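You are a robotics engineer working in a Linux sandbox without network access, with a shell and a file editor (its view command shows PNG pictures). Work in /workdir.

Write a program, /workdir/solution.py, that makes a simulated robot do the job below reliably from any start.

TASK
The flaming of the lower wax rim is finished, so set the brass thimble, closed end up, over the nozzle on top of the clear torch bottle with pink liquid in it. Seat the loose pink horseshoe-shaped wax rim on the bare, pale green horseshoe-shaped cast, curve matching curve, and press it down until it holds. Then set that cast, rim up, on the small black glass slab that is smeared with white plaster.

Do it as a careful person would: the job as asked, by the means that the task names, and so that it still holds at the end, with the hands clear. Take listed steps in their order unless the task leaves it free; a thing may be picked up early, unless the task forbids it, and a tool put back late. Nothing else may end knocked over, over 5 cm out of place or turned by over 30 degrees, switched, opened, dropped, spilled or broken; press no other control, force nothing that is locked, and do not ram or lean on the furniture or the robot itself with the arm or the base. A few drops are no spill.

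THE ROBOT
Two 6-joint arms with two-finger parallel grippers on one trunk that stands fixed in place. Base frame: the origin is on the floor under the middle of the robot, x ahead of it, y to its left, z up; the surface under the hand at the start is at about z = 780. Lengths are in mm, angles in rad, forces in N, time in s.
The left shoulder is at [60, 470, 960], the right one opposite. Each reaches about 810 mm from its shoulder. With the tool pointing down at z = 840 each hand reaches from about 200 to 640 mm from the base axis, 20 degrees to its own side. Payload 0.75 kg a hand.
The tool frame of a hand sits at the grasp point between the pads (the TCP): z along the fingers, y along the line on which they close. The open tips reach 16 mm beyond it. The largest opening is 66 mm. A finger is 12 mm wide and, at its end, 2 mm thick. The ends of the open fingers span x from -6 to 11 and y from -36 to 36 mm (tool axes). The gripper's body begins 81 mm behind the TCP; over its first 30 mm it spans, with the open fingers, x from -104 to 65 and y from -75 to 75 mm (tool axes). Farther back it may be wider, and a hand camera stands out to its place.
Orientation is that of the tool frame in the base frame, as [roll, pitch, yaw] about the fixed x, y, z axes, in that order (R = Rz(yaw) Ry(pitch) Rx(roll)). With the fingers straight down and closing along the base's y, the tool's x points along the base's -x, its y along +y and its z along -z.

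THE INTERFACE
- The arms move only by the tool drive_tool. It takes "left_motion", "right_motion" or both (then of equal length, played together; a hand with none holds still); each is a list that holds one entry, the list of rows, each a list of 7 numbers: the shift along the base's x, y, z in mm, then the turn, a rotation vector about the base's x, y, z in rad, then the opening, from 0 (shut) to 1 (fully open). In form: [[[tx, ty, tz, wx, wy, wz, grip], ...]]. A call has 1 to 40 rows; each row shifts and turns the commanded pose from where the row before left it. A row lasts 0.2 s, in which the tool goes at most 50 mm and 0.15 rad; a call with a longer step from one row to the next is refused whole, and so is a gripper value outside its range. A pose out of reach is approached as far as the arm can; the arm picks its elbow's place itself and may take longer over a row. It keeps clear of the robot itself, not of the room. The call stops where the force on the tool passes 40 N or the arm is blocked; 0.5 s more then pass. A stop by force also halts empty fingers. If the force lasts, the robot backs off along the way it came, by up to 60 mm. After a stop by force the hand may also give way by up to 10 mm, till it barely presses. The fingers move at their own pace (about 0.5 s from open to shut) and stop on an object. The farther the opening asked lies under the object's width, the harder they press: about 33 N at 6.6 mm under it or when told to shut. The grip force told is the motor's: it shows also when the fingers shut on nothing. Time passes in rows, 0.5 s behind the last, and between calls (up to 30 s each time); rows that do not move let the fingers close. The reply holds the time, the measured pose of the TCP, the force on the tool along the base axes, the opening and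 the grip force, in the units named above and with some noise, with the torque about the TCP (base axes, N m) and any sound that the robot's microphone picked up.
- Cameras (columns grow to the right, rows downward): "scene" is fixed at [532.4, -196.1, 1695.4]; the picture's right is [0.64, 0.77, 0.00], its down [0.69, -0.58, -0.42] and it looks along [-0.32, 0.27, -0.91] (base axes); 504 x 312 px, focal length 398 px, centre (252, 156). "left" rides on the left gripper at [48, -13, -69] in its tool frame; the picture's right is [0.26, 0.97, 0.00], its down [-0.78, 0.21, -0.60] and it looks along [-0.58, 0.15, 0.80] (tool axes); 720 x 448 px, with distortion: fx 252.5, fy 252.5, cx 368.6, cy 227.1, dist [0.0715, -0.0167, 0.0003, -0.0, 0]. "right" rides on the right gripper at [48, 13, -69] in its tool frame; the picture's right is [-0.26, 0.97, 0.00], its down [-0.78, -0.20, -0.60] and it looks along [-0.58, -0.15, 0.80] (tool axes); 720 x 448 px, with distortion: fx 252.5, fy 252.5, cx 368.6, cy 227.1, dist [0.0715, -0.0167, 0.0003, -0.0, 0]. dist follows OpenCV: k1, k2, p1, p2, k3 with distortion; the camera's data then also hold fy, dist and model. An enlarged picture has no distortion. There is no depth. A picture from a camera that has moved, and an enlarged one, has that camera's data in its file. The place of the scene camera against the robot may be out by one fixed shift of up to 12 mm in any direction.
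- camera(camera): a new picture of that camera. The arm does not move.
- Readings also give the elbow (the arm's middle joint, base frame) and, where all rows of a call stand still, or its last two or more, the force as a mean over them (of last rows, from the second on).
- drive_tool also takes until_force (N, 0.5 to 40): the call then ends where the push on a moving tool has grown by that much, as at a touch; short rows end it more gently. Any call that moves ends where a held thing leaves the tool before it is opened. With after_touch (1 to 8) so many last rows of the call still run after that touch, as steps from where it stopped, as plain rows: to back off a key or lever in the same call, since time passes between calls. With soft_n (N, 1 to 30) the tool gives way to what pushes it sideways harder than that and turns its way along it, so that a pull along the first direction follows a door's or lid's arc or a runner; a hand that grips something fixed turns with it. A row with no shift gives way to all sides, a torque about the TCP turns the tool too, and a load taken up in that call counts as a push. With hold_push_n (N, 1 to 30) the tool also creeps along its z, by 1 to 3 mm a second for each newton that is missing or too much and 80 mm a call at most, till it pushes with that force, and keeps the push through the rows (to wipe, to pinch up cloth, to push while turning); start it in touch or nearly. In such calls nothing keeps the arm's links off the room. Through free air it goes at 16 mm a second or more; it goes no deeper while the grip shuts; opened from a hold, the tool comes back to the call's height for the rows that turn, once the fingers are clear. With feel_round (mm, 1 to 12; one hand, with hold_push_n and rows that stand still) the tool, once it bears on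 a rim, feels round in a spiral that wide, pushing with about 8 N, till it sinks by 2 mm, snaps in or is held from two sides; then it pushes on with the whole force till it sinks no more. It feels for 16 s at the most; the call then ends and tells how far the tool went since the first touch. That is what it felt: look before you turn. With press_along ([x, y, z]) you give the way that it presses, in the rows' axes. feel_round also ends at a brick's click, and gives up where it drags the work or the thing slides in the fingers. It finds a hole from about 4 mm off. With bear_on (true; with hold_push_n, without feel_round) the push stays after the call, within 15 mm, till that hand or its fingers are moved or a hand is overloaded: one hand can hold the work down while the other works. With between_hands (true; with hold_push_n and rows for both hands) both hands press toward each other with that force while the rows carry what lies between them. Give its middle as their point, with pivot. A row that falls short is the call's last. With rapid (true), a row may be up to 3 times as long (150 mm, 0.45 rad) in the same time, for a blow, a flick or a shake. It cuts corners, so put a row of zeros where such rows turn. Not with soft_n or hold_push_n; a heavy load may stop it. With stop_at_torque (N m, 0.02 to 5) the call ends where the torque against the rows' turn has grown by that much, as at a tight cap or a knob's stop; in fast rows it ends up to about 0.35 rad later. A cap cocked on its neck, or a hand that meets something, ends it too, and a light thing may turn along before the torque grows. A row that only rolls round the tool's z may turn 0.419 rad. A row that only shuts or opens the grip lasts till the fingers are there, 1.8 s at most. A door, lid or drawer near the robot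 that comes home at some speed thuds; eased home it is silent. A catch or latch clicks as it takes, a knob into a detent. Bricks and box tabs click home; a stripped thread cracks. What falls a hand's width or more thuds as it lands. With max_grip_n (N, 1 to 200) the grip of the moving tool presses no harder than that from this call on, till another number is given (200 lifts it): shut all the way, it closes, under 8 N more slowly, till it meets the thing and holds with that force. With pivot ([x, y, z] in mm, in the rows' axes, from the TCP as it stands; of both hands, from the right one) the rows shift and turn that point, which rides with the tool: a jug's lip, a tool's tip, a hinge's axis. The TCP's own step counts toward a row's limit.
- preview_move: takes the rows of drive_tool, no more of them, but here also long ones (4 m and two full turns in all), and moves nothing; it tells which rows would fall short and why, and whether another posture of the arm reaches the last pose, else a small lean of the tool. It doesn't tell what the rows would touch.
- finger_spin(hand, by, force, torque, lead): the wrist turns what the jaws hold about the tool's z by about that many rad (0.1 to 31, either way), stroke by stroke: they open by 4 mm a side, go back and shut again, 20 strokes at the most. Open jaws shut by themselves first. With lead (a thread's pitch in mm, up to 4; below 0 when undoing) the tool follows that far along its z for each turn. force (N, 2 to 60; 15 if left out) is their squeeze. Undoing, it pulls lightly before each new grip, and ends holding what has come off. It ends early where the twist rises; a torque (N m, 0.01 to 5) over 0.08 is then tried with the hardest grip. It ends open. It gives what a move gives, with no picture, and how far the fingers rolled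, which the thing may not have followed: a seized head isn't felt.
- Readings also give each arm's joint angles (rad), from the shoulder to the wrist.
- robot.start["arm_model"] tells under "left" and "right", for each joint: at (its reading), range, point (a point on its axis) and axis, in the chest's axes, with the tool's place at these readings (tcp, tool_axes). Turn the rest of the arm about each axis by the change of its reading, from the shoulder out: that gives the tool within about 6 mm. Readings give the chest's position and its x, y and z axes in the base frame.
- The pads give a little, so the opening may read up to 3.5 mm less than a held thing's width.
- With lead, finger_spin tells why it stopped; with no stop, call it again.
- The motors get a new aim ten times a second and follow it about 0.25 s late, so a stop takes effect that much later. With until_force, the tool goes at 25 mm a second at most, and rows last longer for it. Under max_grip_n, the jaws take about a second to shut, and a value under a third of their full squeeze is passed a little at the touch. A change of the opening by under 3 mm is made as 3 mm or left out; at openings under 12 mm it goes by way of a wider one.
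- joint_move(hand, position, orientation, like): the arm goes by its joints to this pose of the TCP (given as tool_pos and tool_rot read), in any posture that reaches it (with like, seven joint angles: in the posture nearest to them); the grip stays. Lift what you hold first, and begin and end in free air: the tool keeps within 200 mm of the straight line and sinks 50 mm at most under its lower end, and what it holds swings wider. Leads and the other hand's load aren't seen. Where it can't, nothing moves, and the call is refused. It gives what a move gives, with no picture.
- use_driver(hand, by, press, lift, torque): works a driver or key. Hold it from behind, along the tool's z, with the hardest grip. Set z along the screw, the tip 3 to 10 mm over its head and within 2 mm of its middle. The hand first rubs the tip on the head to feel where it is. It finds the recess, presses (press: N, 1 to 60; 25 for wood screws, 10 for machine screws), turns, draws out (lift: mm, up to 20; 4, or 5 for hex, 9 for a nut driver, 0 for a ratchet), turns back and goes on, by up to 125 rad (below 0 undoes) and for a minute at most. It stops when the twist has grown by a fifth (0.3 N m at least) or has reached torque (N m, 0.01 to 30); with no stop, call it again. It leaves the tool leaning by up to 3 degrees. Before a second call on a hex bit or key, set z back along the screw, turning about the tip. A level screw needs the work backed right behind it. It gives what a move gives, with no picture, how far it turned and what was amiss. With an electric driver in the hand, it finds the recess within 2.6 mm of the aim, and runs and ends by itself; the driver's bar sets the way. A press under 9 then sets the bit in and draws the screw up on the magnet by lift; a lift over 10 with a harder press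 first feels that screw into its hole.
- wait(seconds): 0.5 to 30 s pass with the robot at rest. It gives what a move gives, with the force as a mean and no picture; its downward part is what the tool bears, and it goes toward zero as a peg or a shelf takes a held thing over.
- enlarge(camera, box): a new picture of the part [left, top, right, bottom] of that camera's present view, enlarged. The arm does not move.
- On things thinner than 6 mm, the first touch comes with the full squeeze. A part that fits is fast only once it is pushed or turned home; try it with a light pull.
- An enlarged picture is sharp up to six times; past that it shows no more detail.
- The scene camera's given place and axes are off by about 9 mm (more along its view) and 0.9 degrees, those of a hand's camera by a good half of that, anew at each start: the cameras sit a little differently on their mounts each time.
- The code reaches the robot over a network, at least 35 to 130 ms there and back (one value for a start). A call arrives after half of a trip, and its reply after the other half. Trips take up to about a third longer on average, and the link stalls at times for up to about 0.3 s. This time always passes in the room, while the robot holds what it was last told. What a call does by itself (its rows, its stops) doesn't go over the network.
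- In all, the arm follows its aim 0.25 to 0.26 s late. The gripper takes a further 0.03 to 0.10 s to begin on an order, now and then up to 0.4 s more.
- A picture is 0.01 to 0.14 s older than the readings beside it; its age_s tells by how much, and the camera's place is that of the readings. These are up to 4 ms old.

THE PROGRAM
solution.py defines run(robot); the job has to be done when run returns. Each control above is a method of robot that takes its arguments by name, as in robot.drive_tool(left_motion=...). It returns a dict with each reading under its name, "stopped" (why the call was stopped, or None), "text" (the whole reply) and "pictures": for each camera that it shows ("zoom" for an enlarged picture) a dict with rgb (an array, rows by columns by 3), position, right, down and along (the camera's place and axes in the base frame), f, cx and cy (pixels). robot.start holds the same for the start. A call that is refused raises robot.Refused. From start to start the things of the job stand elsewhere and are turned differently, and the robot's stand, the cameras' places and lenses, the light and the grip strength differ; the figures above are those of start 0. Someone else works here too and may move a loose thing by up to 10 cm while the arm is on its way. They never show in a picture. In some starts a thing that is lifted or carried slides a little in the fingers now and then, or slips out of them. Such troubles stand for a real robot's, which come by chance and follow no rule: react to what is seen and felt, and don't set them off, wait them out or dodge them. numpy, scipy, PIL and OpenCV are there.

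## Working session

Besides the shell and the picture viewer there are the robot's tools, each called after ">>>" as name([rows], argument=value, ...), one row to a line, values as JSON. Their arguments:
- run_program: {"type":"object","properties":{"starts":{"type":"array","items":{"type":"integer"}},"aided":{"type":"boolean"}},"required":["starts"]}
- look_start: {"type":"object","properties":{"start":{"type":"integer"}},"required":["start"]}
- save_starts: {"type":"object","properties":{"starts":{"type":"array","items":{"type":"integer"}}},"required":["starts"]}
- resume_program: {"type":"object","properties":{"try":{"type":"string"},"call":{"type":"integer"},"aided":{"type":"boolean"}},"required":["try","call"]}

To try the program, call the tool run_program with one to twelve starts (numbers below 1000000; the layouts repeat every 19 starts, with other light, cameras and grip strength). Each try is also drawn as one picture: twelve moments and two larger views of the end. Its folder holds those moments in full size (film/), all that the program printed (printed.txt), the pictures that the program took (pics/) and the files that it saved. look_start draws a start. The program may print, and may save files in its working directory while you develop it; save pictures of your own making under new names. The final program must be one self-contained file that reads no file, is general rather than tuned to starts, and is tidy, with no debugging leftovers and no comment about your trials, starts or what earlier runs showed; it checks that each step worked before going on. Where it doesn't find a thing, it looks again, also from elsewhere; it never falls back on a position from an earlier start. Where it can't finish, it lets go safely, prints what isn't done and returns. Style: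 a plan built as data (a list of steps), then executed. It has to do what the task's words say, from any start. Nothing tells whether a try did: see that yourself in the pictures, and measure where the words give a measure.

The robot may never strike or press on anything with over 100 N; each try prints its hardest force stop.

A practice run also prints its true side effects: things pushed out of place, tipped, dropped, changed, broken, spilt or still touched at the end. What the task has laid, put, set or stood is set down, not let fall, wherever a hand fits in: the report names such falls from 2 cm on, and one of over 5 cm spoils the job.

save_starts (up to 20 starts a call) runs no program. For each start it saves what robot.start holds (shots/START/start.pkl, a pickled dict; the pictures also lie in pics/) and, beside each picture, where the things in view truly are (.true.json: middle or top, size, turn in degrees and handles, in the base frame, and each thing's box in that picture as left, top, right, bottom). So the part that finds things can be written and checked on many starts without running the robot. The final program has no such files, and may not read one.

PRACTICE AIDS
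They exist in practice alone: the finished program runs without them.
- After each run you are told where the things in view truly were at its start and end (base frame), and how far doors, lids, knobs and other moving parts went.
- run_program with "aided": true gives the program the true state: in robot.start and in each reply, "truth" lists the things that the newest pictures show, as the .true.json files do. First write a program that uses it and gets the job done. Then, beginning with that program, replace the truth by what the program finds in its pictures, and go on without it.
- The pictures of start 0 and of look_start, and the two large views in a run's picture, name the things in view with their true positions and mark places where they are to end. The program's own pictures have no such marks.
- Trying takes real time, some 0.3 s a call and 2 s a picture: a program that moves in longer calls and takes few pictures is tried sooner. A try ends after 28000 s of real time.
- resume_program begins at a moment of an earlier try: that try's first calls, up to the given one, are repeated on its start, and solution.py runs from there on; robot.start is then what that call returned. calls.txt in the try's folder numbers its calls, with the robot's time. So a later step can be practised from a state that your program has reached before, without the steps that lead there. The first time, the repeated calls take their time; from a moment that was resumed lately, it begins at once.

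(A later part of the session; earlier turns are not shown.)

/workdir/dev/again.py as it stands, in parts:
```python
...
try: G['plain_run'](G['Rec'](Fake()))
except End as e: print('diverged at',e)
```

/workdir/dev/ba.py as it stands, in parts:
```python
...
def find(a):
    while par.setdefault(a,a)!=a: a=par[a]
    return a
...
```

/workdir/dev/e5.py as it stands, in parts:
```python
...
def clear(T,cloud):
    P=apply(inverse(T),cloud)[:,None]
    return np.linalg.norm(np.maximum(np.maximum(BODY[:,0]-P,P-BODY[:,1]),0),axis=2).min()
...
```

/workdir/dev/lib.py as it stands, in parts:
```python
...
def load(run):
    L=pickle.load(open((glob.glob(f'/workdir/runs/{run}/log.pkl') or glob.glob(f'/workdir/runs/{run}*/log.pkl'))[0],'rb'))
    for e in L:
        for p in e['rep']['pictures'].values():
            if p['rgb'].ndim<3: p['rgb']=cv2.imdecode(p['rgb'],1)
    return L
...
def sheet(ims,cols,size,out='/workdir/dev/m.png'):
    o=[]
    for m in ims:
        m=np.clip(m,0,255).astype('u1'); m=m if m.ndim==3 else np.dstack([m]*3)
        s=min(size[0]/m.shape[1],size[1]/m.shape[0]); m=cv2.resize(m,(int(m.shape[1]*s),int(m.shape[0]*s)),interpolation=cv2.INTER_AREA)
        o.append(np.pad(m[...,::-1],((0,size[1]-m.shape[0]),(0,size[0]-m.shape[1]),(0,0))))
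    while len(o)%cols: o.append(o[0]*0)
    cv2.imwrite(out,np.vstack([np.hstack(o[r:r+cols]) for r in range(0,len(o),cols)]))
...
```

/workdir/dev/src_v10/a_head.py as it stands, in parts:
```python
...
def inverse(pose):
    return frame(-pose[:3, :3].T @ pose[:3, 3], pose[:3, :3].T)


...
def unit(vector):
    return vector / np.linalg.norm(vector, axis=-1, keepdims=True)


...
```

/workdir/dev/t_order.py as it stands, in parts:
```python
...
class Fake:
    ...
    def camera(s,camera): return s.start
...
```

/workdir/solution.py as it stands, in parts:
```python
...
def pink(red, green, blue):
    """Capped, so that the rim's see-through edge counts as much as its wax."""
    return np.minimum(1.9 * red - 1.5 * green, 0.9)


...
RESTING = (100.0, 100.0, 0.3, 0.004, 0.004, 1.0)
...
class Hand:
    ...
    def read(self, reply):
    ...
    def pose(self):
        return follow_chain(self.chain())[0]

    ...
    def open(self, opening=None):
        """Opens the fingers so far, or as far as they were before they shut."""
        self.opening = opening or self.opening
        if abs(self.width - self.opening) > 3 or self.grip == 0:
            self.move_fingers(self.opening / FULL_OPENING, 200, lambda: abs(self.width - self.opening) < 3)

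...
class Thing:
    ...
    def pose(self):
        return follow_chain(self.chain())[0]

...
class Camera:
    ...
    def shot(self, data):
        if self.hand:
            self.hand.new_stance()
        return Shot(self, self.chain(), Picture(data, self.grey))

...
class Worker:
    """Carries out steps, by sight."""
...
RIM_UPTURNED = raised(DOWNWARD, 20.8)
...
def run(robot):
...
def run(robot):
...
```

```bash
cd /workdir; cat src/d_vision.py; cat dev/fitshape.py; cat dev/hook.py; cat dev/replay.py; cat dev/lib.py
```

```text
# ------------------------------------------------------------------ pictures and outlines

def told_place(data):
    """The pose of a picture's camera as the robot tells it."""
    axes = Rotation.from_matrix(np.column_stack([data["right"], data["down"], data["along"]]))
    return frame(data["position"], axes.as_matrix())


def sample(image, pixels, border=cv2.BORDER_REPLICATE):
    pixels = pixels.astype(np.float32)
    return cv2.remap(image, pixels[..., 0], pixels[..., 1], cv2.INTER_LINEAR, borderMode=border)


class Picture:
    """A picture, its colours held as logarithms of their ratio to the bench's grey."""

    def __init__(self, data, grey=np.ones(3)):
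        rgb = cv2.GaussianBlur(data["rgb"].astype(np.float32), (0, 0), 0.8)
        self.colours = np.moveaxis(np.log((rgb + 8) / grey).astype(np.float32), 2, 0)
        self.size = np.array(rgb.shape[1::-1])
        self.focal = np.array([data["f"], data.get("fy", data["f"])])
        self.centre = np.array([data["cx"], data["cy"]]) - 0.5
        self.bulge = np.array(data.get("dist", (0, 0)))[:2]

    def project(self, points):
        """Pixels of points given in the camera's frame."""
        slopes = points[..., :2] / np.maximum(points[..., 2:], 5.0)
        square = np.minimum((slopes ** 2).sum(-1, keepdims=True), 3.5)
        return slopes * (1 + self.bulge[0] * square + self.bulge[1] * square ** 2) * self.focal + self.centre

    def blank(self):
        return np.zeros(self.size[::-1], np.uint8)

    def shows(self, pixels, hidden):
        """Which of these pixels lie inside the picture and outside a mask."""
        return sample(1 - hidden, pixels[None], cv2.BORDER_CONSTANT)[0] > 0


class Chart:
    """A square grid on the xy plane of a pose, on which a camera's view can be laid out."""

    def __init__(self, plane, reach, step):
        self.plane, self.step, self.half = plane, step, int(reach / step)

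    def blank(self):
        return np.zeros((2 * self.half + 1,) * 2, np.uint8)

    def points(self):
        line = np.arange(-self.half, self.half + 1) * self.step
        return apply(self.plane, np.stack(np.meshgrid(line, line, [0.0]), -1)[:, :, 0])

    def project(self, points):
        """Grid places of points given in the camera's frame."""
        into = inverse(self.plane)
        eye, rays = into[:3, 3], points @ into[:3, :3].T
        return (eye[:2] - rays[:, :2] * eye[2] / np.minimum(rays[:, 2:], -0.25 * abs(eye[2]))) / self.step + self.half


class Solid:
    """A body of convex pieces: the stretches between neighbouring rings of some tubes."""

    def __init__(self, *tubes):
        self.tubes, self.points = tubes, np.vstack([tube.reshape(-1, 3) for tube in tubes])
        self.pieces, first = [], 0
        for count, around, _ in (tube.shape for tube in tubes):
            self.pieces += [first + np.arange(k * around, (k + 2) * around) for k in range(count - 1)]
            first += count * around

    def cover(self, picture, pose, mask):
        """Marks what it covers in a mask and gives each piece's hull; the pose is in the camera's frame."""
        pixels = np.clip(picture.project(apply(pose, self.points)), -9000, 9000).astype(np.float32)
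        hulls = [piece[cv2.convexHull(pixels[piece], returnPoints=False)[:, 0]] for piece in self.pieces]
        for hull in hulls:
            cv2.fillConvexPoly(mask, np.round(pixels[hull] * 8).astype(np.int32), 1, shift=3)
        return hulls

    def outline(self, picture, pose, hidden):
        """Points on its visible outline, their outward normals in the picture and the length each stands for.

        What it covers is added to the mask of hidden pixels.
        """
        edges = np.vstack([np.column_stack([hull, np.roll(hull, -1)]) for hull in self.cover(picture, pose, hidden)])
        ends = picture.project(apply(pose, self.points))[edges]
        way = ends[:, 1] - ends[:, 0]
        lengths = np.linalg.norm(way, axis=1) * max(pose[2, 3], 20.0) / picture.focal[0]
        counts = np.clip(np.ceil(lengths / 1.5), 1, 60).astype(int)
        edge = np.repeat(np.arange(len(edges)), counts)
        share = ((np.arange(len(edge)) - (counts.cumsum() - counts)[edge] + 0.5) / counts[edge])[:, None]
        points = self.points[edges[edge, 0]] * (1 - share) + self.points[edges[edge, 1]] * share
        normals = unit(way[edge, ::-1] * [1, -1] + 1e-9)
        pixels = picture.project(apply(pose, points))
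        seen = picture.shows(pixels + 2.5 * normals, hidden) & ((pixels > 3) & (pixels < picture.size - 4)).all(1)
        return points[seen], normals[seen], (lengths / counts)[edge][seen]


def find_edges(tone, pixels, normals, reach):
    """How far along each normal the tone falls most steeply, and by how much it falls there."""
    steps = np.arange(-reach - 3, reach + 4)
    profile = sample(tone, pixels[:, None] + normals[:, None] * steps[:, None])
    fall = profile[:, :-4] + profile[:, 1:-3] - profile[:, 3:-1] - profile[:, 4:]
    best = 1 + (fall * (1 - 0.4 * (steps[2:-2] / reach) ** 2))[:, 1:-1].argmax(1)
    before, peak, after = (fall[np.arange(len(fall)), best + k] for k in (-1, 0, 1))
    bend = np.minimum(before - 2 * peak + after, -1e-9)
    return steps[2:-2][best] + np.clip(0.5 * (before - after) / bend, -1, 1), peak / 2
from lib import *
from scipy.optimize import least_squares
def sweep(arch, stations, profile):
    "arch: a1,a3,b0,b2,b4 ; stations rows: s, width scale, z scale, z shift ; profile rows: outward, z"
    a1,a3,b0,b2,b4=arch; s=stations[:,0]
    mid=np.column_stack([a1*s+a3*s**3,b0+b2*s**2+b4*s**4,0*s])
    out=unit(np.column_stack([2*b2*s+4*b4*s**3,-(a1+3*a3*s**2),0*s]))
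    return mid[:,None]+out[:,None]*(stations[:,1,None]*profile[:,0])[...,None]+UP*(stations[:,2,None]*profile[:,1]+stations[:,3,None])[...,None]
def st(end,n,kw=0,kz=0,dz=0):
    s=np.linspace(-end,end,n); return np.column_stack([s,1+kw*s*s,1+kz*s*s,dz*s*s])
def rim_tubes(p):
    arch=p[:5]; end=p[5]
    block=sweep(arch,st(end,21,p[6],p[7]),p[11:27].reshape(-1,2))
    saddle=sweep(arch,st(1,21,p[8],p[9],p[10]),p[27:43].reshape(-1,2))
    return block,saddle
rim0=np.r_[30,-5,-18,36,6,.96,0,0,0,0,0, np.ravel([(6.8,4),(5,14),(5,19),(3.5,21),(-3.5,21),(-5,19),(-5,14),(-6,5)]),np.ravel([(7.6,0),(6,4.5),(2.5,7.5),(-2.5,7.5),(-6,4.5),(-7.6,0),(-3,5),(3,5)])]
rimsig=np.r_[5,5,5,5,5,.05,.1,.1,.1,.1,1,[.7]*32]
def cast_tubes(p):
    arch=p[:5]
    s=np.r_[-p[5],-p[6],np.linspace(-1,1,21),p[6],p[5]]
    S=np.column_stack([s,1+p[7]*s*s,1+p[8]*s*s,0*s]); S[[0,-1],1:]=p[9:12]; S[[1,-2],1:]=p[12:15]
    prof=p[17:37].reshape(-1,2)
    base=sweep(arch,S,prof)
    b=p[49:].reshape(-1,2); mid=sweep(arch,S,prof*[0,1]); k=np.where(prof[:,0]>0,b[:,:1],b[:,1:])
    base=mid+(base-mid)*(1+k/12)[...,None]
    ridge=sweep(arch,st(p[15],21,0,p[16]),p[37:49].reshape(-1,2))
    return base,ridge
cast0=np.r_[30,-5,-21,36,6,1.13,1.06,0,0,.5,.5,3,1,1,0,.97,0,np.ravel([(8,0),(10.5,3),(11,8),(9.5,12),(5,15),(-5,15),(-9.5,12),(-11,8),(-10.5,3),(-8,0)]),np.ravel([(6,15),(4.5,18.5),(2,21),(-2,21),(-4.5,18.5),(-6,15)]),np.zeros(50)]
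castsig=np.r_[5,5,5,5,5,.1,.05,.2,.2,.2,.2,2,.2,.2,2,.05,.1,[1]*32,[.7]*50]
def tone(name,rgb):
    if name=='rim': return rgb[...,0]-rgb[...,1]+0.5*rgb[...,0]
    if name=='cast': return 100*np.log(rgb[...,1]+10)+300*(np.log(rgb[...,1]+10)-np.log(rgb[...,0]+10))
def fingermask(pic):
    m=(pic.rgb.max(2)<48).astype('u1'); m=cv2.morphologyEx(m,cv2.MORPH_OPEN,np.ones((9,9)))
    n,l,s,_=cv2.connectedComponentsWithStats(m); k=np.zeros_like(m)
    for i in range(1,n):
        if s[i,0]==0 or s[i,0]+s[i,2]==m.shape[1] or s[i,1]+s[i,3]==m.shape[0]: k[l==i]=1
    return cv2.dilate(k,np.ones((15,15)))
def fit(name,pics,obj,tubes,p0,sig,bbox,extra=None,iters=(30,20,12,8,6,6,5,5,5),free_from=3):
    p=p0.copy(); poses=[inverse(c.pose)@o for c,o in zip(pics,obj)]; prior=[T.copy() for T in poses]
    tones=[tone(name,c.rgb) for c in pics]; hid=[fingermask(c) for c in pics]
    verts=lambda p: np.vstack([np.vstack([t.reshape(-1,3),t[0].mean(0),t[-1].mean(0)]) for t in tubes(p)])
    for it,reach in enumerate(iters):
        S=Solid(*tubes(p)); V=verts(p); dV=np.array([(verts(p+1e-4*e)-V)/1e-4 for e in np.eye(len(p))])
        N=len(p)+6*len(pics); H=np.zeros((N,N)); g=np.zeros(N); stats=[]
        for k,(c,T) in enumerate(zip(pics,poses)):
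            X,n=S.outline(c,T,hid[k],1.0); e,sh=S.last
            P=apply(T,X); u=c.project(P); off,stren=find_edges(tones[k],u,n,reach)
            scale=P[:,2]/c.focal; r=off*scale
            G=np.column_stack([n,-(n*P[:,:2]).sum(1)/P[:,2]])@T[:3,:3]
            Jp=np.einsum('pnk,nk->np',dV[:,e[:,0]]*(1-sh)+dV[:,e[:,1]]*sh,G)*(it>=free_from)
            J=np.column_stack([Jp,G,np.cross(X,G)])
            w=(stren>15)/(1+(r/max(0.4,reach*0.05))**2)/0.5**2/4
            idx=np.r_[:len(p),len(p)+6*k+np.arange(6)]
            H[np.ix_(idx,idx)]+=J.T@(J*w[:,None]); g[idx]+=J.T@(w*r)
            d=difference(inverse(T)@prior[k]); W=1/np.r_[[6.]*3,[.025]*3]**2
            H[idx[-6:],idx[-6:]]+=W; g[idx[-6:]]+=W*d
            stats.append(np.sqrt(np.mean(np.minimum(r,1.5)[stren>15].clip(-1.5)**2)))
        i=np.arange(len(p)); H[i,i]+=1/sig**2; g[i]+=(p0-p)/sig**2
        for ax,lo,hi in bbox:
            a,b=V[:,ax].argmin(),V[:,ax].argmax()
            for v,t in ((a,lo),(b,hi)):
                j=dV[:,v,ax]; H[:len(p),:len(p)]+=np.outer(j,j)/.15**2; g[:len(p)]+=j*(t-V[v,ax])/.15**2
        d=np.linalg.solve(H,g); p+=d[:len(p)]*(it>=free_from)
        poses=[T@small(d[len(p)+6*k:len(p)+6*k+6]) for k,T in enumerate(poses)]
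    print(name,np.array(stats)); print(p.round(2).tolist()); print(V.min(0),V.max(0))
    S=Solid(*tubes(p)); out=[]
    for k,(c,T) in enumerate(zip(pics,poses)):
        im=c.rgb[...,::-1].astype('u1').copy(); X,n=S.outline(c,T,hid[k],1.0); u=c.project(apply(T,X))
        for a in u: cv2.circle(im,tuple((a*8).astype(int)),10,(255,0,0),-1,cv2.LINE_AA,3)
        m=u.mean(0).astype(int); out.append(cv2.resize(cv2.getRectSubPix(im,(400,400),(float(m[0]),float(m[1]))),(300,300),interpolation=cv2.INTER_AREA))
    while len(out)%6: out.append(out[0]*0)
    cv2.imwrite(f'/workdir/dev/fit_{name}.png',np.vstack([np.hstack(out[r:r+6]) for r in range(0,len(out),6)]))
    return p,poses
if __name__=='__main__':
    A=pickle.load(open('/workdir/runs/005_start10/log.pkl','rb')); B=load('006')
    za=lambda t:[Picture(e['rep']['pictures']['zoom']) for e in A if e['kind']=='pic' and e['tag']==t and e['box'] is not None]
    zb=lambda t:[Picture(e['rep']['pictures']['zoom']) for e in B if e['f']=='enlarge' and e['tag']==t]
    pics=za('rim')+zb('rim')
    r=fit('rim',pics,[upright(344,20,780,-math.pi/2)]*len(pics),rim_tubes,rim0,rimsig,[(0,-32.5,32.5),(1,-25.5,25.5),(2,0,21)],iters=(40,30,20,12,8,6,6,5,5,5,5,5))
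    pics2=za('cast')
    c=fit('cast',pics2,[upright(318,251,780,math.radians(-17))]*len(pics2),cast_tubes,cast0,castsig,[(2,0,21),(0,-35.8,35.8)],iters=(40,30,20,12,8,6,6,5,5,5,5,5))
    pickle.dump(dict(rim=r,cast=c,rimpics=[p.pose for p in pics],castpics=[p.pose for p in pics2]),open('/workdir/dev/shapes.pkl','wb'))


import pickle, time, os
np.set_printoptions(precision=1, suppress=True, linewidth=220)
DEV = dict(truth={}, n=0, last={}, file=None, calls=0)
TN = {'upturned rim': 'lower wax rim', 'thimble': 'tall snuffing thimble', 'torch': 'alcohol torch', 'rim': 'lower wax rim', 'cast': 'lower jaw cast', 'slab': 'mixing slab', 'cast with the rim': 'lower jaw cast', 'toppled thimble': 'tall snuffing thimble', 'upturned thimble': 'tall snuffing thimble'}
def fmt(x):
    if isinstance(x, (float, np.floating)): return f'{x:.2f}'
    return str(x)
def LOG(*a):
    if DEV['file'] is None: DEV['file'] = open('dev.txt', 'w', buffering=1)
    if a[0] == 'examine':
        _, shot, hidden, thing, fit, contrast = a; DEV['last'][id(fit)] = (hidden, contrast, fit); return
    if a[0] in ('accept', 'reject'):
        thing, shot, find = a[1:4]; DEV['n'] += 1; txt = ''
        if find.fit is not None:
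            hidden, contrast, _ = DEV['last'][id(find.fit)]; p = shot.picture
            im = np.clip(np.exp(np.moveaxis(p.colours, 0, 2)) * shot.camera.grey - 8, 0, 255).astype('u1')[..., ::-1].copy(); cov = hidden.copy()
            for part in thing.model.parts:
                X, n, l = part.solid.outline(p, find.fit.pose, cov)
                if len(X):
                    for u in p.project(apply(find.fit.pose, X)): cv2.circle(im, tuple((u * 8).astype(int)), 9, (255, 0, 0) if a[0] == 'accept' else (0, 0, 255), -1, cv2.LINE_AA, 3)
            im[cv2.morphologyEx(hidden, cv2.MORPH_GRADIENT, np.ones((2, 2))) > 0] = (0, 200, 200)
            cv2.imwrite(f"v{DEV['n']:03d}_{thing.name}.jpg", im)
            txt = f'con {contrast:.2f} ag {find.fit.agreement:.2f} len {find.fit.length:.0f}'
        if a[0] == 'accept':
            P = thing.pose; T = DEV['truth'].get(TN[thing.name]); mid = {'upturned rim': 10.4, 'thimble': 17, 'torch': 63, 'rim': 10.4, 'cast': 10.5, 'slab': 2.5, 'cast with the rim': 10.5, 'toppled thimble': 14.45, 'upturned thimble': 17}[thing.name]
            txt += f" sur {fmt(a[4])} at {apply(P, UP * mid)} yaw {math.degrees(yaw_of(P)):.1f} tilt {math.degrees(tilt_of(P)):.1f}"
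            if thing.bearer: txt += f" rel {difference(thing.place.pose @ (DOWNWARD if isinstance(thing.bearer, Hand) and 0 else np.eye(4)))[:3]} miss {thing.place.miss() * [1, 1, 1, 57, 57, 57]}"
            if T: txt += f" TRUE {T['centre']} {T.get('yaw')} {T.get('tilt')}"
        a = (a[0], f"v{DEV['n']:03d}", thing.name, shot.camera.name, f'merit {find.merit:.2f}', txt); DEV['last'] = dict(list(DEV['last'].items())[-30:])
    print(f"[{DEV['calls']}]", *map(fmt, a), file=DEV['file'])
class Rec:
    def __init__(s, r):
        s.r = r; s.start = r.start; s.Refused = r.Refused; s.log = [dict(f='start', rep=s.pack(r.start), k={})]; s.note(r.start)
    def note(s, rep):
        for t in rep.get('truth', []): DEV['truth'][t['name']] = t
    def pack(s, rep):
        return {**rep, 'pictures': {c: {**p, 'rgb': cv2.imencode('.png', p['rgb'])[1]} for c, p in rep['pictures'].items()}}
    def __getattr__(s, n):
        def f(**k):
            rep = getattr(s.r, n)(**k); s.log.append(dict(f=n, k=k, rep=s.pack(rep))); s.note(rep); DEV['calls'] += 1
            if n == 'drive_tool':
                first = rep['text'].split('clock:')[0].strip(); extra = [l for l in rep['text'].split('\n') if 'sound' in l or 'heard' in l]
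                if first or extra: LOG('TEXT', first, extra)
            return rep
        return f
    def save(s): pickle.dump(s.log, open('log.pkl', 'wb'))
plain_run = run
def run(robot):
    rb = Rec(robot)
    try: plain_run(rb)
    finally: rb.save()
from lib import *
import lib
from t_det import draw,NAMES
VERB=False
def LOG(*a):
    if VERB: print(*[round(float(x),2) if isinstance(x,(float,np.floating)) else x for x in a])
lib.LOG=LOG
class Fake:
    def __init__(s,start): s.start=start
def replay(run,ims=None,quiet=False):
    L=load(run); rb=Fake(L[0]['rep'])
    hands={s:Hand(rb,s) for s in ('left','right')}; bodies={s:Body(h) for s,h in hands.items()}
    cams={n:Camera(rb,n,bodies.get(n)) for n in ('scene','left','right')}
    things={v[0]:Thing(k,v[1]) for k,v in NAMES.items()}; B=Bench(list(things.values()))
    rec=[]
    add=B.survey.add
    cur={}
    def add2(c,t,f): add(c,t,f); rec.append((cur['shot'],cur.get('thing'),t,f,cur.get('hidden'),cur.get('truth')))
    B.survey.add=add2
    hid=B.hidden
    def hid2(*a): cur['hidden']=hid(*a); return cur['hidden']
    B.hidden=hid2
    truth={t['name']:t for t in rb.start['truth']}
    shots={n:c.shot(rb.start['pictures'][n]) for n,c in cams.items()}
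    for s in hands: cur.update(shot=shots[s],thing=None,hidden=None); B.calibrate(shots[s])
    for tn,t in things.items():
        finds=sorted([(B.scan(sh,t),sh) for sh in shots.values()],key=lambda a:-a[0].merit)
        cur.update(shot=finds[0][1],thing=t,truth=truth.get(tn))
        if not B.accept(finds[0][1],t,finds[0][0]): print('NOT FOUND',t.name); continue
        for f,sh in finds[1:]:
            cur.update(shot=sh); B.spot(sh,t,45)
    def err(tn):
        P=things[tn].pose; T=truth[tn]
        return np.r_[P[:2,3]-T['centre'][:2],math.degrees(wrapped(yaw_of(P)-math.radians(T['yaw'])))*bool(things[tn].model.turn_step)].round(1)
    if not quiet: print(run,'survey',*[err(tn) for tn in things if things[tn].place])
    for e in L[1:]:
        for h in hands.values():
            if h.side+'_tool_rot' in e['rep']: h.read(e['rep'])
        for t in e['rep'].get('truth',[]): truth[t['name']]=t
        if e['f']=='camera': raw=e
        if e['f']=='enlarge' and e['tag'] in things:
            t=things[e['tag']]; cam=cams[e['k']['camera']]; d=e['rep']['pictures']['zoom']; sh=cam.shot(d)
            cur.update(shot=sh,thing=t,truth=truth[e['tag']]); before=t.pose; old=t.place; ok=B.spot(sh,t)
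            if not ok:
                w=cam.shot(raw['rep']['pictures'][cam.name]); cur.update(shot=w); ok2=B.accept(w,t,B.scan(w,t)); cur.update(shot=sh); ok=B.spot(sh,t); print('   rescan',t.name,ok2,ok)
            f=rec[-1][3]; tool=follow_chain(cam.body.chain())[0]
            if not quiet: print(f'  {t.name:8s} ok {ok} new {old is not t.place} ag {f.agreement:.2f} len {f.length:.0f} err',err(e['tag']),'stance',difference(cam.body.stance.pose)*[1,1,1,57,57,57],'tool err',np.r_[tool[:3,3]-cam.body.hand.pose[:3,3],57.3*turn_vector(tool[:3,:3]@cam.body.hand.pose[:3,:3].T)].round(1))
            if ims is not None:
                im=d['rgb'].copy(); draw(im,sh.picture,cur['hidden'],t.model,f.pose,(0,0,255) if ok else (255,0,0)); ims.setdefault(t.name,[]).append(im)
    if not quiet:
        for s in hands: print('  ',s,'b',bodies[s].errors.angles*1000,'mount',cams[s].mount.miss()*[1,1,1,57,57,57],'fingers',cams[s].fingers.miss()*[1,1,1,57,57,57])
    return B,rec,cams
if __name__=='__main__':
    ims={}
    for s in sys.argv[1:]: replay(f'008_start{s}',ims)
    sheet(sum([v[:4] for v in ims.values()],[]),4,(480,300))
import glob,pickle,sys,time,json
exec(''.join(open(f).read() for f in sorted(glob.glob('/workdir/src/[a-y]*.py'))))
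np.set_printoptions(precision=2,suppress=True,linewidth=220)
def load(run):
    L=pickle.load(open((glob.glob(f'/workdir/runs/{run}/log.pkl') or glob.glob(f'/workdir/runs/{run}*/log.pkl'))[0],'rb'))
    for e in L:
        for p in e['rep']['pictures'].values():
            if p['rgb'].ndim<3: p['rgb']=cv2.imdecode(p['rgb'],1)
    return L
def rpose(s,h): return frame(s[h+'_tool_pos'],Rotation.from_euler('xyz',s[h+'_tool_rot']).as_matrix())
def sheet(ims,cols,size,out='/workdir/dev/m.png'):
    o=[]
    for m in ims:
        m=np.clip(m,0,255).astype('u1'); m=m if m.ndim==3 else np.dstack([m]*3)
        s=min(size[0]/m.shape[1],size[1]/m.shape[0]); m=cv2.resize(m,(int(m.shape[1]*s),int(m.shape[0]*s)),interpolation=cv2.INTER_AREA)
        o.append(np.pad(m[...,::-1],((0,size[1]-m.shape[0]),(0,size[0]-m.shape[1]),(0,0))))
    while len(o)%cols: o.append(o[0]*0)
    cv2.imwrite(out,np.vstack([np.hstack(o[r:r+cols]) for r in range(0,len(o),cols)]))
STARTS=[1,3,4,7,8,12,14,16]
```

```bash
cd /workdir; cp -r src dev/src_v11; cp solution.py dev/sol_050.py; cat > dev/collect.py <<'E'
import sys,pickle,cv2,os,numpy as np
src=open('/workdir/dev/sol_050.py').read(); src=src[:src.index('import pickle, time, os')]
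exec(src)
OUT=[];LAST={};N=[0]
def LOG(*a):
    if a[0]=='examine': LAST[id(a[4])]=(a[2],a[4])
    if a[0] in('accept','reject'):
        N[0]+=1; thing,shot,find=a[1:4]
        if a[0]=='accept' and thing.name in('rim','upturned rim') and shot.camera.hand and not shot.picture.bulge.any():
            p=shot.picture; X=RIM_UPTURNED if thing.name!='rim' else np.eye(4)
            OUT.append(dict(n=N[0],run=run_,name=thing.name,tone=pink(*p.colours).astype('f2'),rgb=cv2.imencode('.jpg',np.clip(np.exp(np.moveaxis(p.colours,0,2))*shot.camera.grey-8,0,255).astype('u1')[...,::-1])[1],
              focal=p.focal,centre=p.centre,size=p.size,hidden=LAST[id(find.fit)][0],pose=find.fit.pose@X,merit=find.merit,length=find.fit.length,held=isinstance(thing.bearer,Hand),world=thing.pose@X,
              resting=thing.play is RESTING,cast=np.linalg.norm((W[0].things['cast'].pose-thing.pose)[:3,3]) if W[0].things['cast'].place else 999))
        LAST.clear() if len(LAST)>200 else 0
W=[None]; _i=Worker.__init__
def init(s,*a): W[0]=s; _i(s,*a)
Worker.__init__=init
class Fake:
    class Refused(Exception): pass
    def __init__(s,L): s.L=iter(L); s.start=s.nxt('start')
    def nxt(s,f):
        e=next(s.L); assert e['f']==f,(e['f'],f)
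        for p in e['rep']['pictures'].values(): p['rgb']=cv2.imdecode(p['rgb'],1)
        return e['rep']
    def __getattr__(s,n): return lambda **k: s.nxt(n)
for run_ in sys.argv[1:]:
    OUT.clear(); N[0]=0
    try: run(Fake(pickle.load(open(f'/workdir/runs/{run_}/log.pkl','rb'))))
    except (AssertionError,StopIteration) as e: print('diverged',repr(e))
    print(run_,len(OUT),N); pickle.dump(OUT,open(f'/tmp/rim_{run_}.pkl','wb'))
E
export OMP_NUM_THREADS=1; (time python3 dev/collect.py 050_start17 050_start8 050_start1 > /tmp/c1.txt 2>&1) & python3 dev/collect.py 050_start13 050_start10 > /tmp/c2.txt 2>&1; wait; cut -c1-150 /tmp/c1.txt /tmp/c2.txt
```

```text
laid upside down
the rim had tumbled
the rim does not hold on the cast
the rim does not hold on the cast
the rim has to be taken anew
the left hand has lost its hold
stopped in row 10 (left hand): the force on the tool passed its limit at 40 N (the readings are from after the stop); the commanded pose is now the me
stopped in row 3 (left hand): the held thing left the tool; the commanded pose is now the measured one
True
050_start17 75 [156]
laid upside down
the rim had tumbled
stopped in row 3 (left hand): the held thing left the tool; the commanded pose is now the measured one
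stopped in row 14 (left hand): the held thing left the tool; the commanded pose is now the measured one
the left hand has lost its hold
True
050_start8 44 [120]
laid upside down
the rim had tumbled
True
050_start1 47 [102]
laid upside down
the rim had tumbled
the rim is not where it was
the rim does not hold on the cast
the rim does not hold on the cast
the rim has to be taken anew
True
050_start13 69 [151]
laid upside down
the rim had tumbled
True
050_start10 44 [99]
real	3m45.818s
user	3m39.837s
sys	0m0.916s
```

```bash
cd /workdir/dev; cat > t_ends.py <<'E'
from lib import *
D=sum([pickle.load(open(f,'rb')) for f in sorted(glob.glob('/tmp/rim_050*.pkl'))],[])
for k,d in enumerate(D):
    eye=inverse(d['pose'])[:3,3]-[0,22,8]; d['eye']=eye; d['el']=math.degrees(math.asin(unit(eye)[2])); d['az']=math.degrees(math.atan2(eye[0],eye[1]))
c=[d for d in D if abs(d['az'])<60]; c.sort(key=lambda d:abs(d['el']))
print(len(D),len(c),[(d['run'][4:],d['n'],round(d['el']),round(d['az'])) for d in c[:40]])
print(np.histogram([d['el'] for d in D],np.arange(-90,91,15))[0])
pick=[];
for d in c:
    if all(np.linalg.norm(d['eye']-e['eye'])>25 for e in pick): pick.append(d)
sheet([cv2.imdecode(d['rgb'],1)[...,::-1] for d in pick[:4]],2,(720,448),'/tmp/a.png')
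E
python3 t_ends.py
```

```text
279 116 [('start13', 65, -4, 46), ('start8', 53, -17, 48), ('start17', 95, 22, -6), ('start17', 99, 24, -5), ('start17', 97, 25, -5), ('start17', 98, 25, -5), ('start17', 96, 25, -5), ('start13', 83, 30, -8), ('start13', 76, 31, -5), ('start13', 81, 31, -8), ('start13', 75, 31, -8), ('start13', 77, 32, -8), ('start13', 78, 32, -7), ('start13', 79, 33, -8), ('start8', 52, -33, 50), ('start13', 105, 34, -8), ('start17', 100, 34, -23), ('start13', 104, 34, -8), ('start13', 74, 34, -5), ('start13', 103, 34, -9), ('start8', 51, -35, 45), ('start13', 85, 36, -9), ('start13', 63, 37, 42), ('start13', 106, 38, -21), ('start13', 73, 40, -17), ('start13', 61, 41, 43), ('start13', 62, 41, 44), ('start13', 60, 42, 44), ('start13', 46, -43, 35), ('start13', 45, -43, 35), ('start8', 42, -43, -41), ('start13', 44, -43, 35), ('start8', 43, -43, -41), ('start13', 59, 43, 44), ('start17', 53, -43, -56), ('start13', 43, -43, 35), ('start17', 52, -44, -55), ('start8', 41, -44, -40), ('start8', 50, -44, 41), ('start13', 41, -44, 24)]
[ 3 42 25 15  1  1  0  5 38 92 18 39]
```

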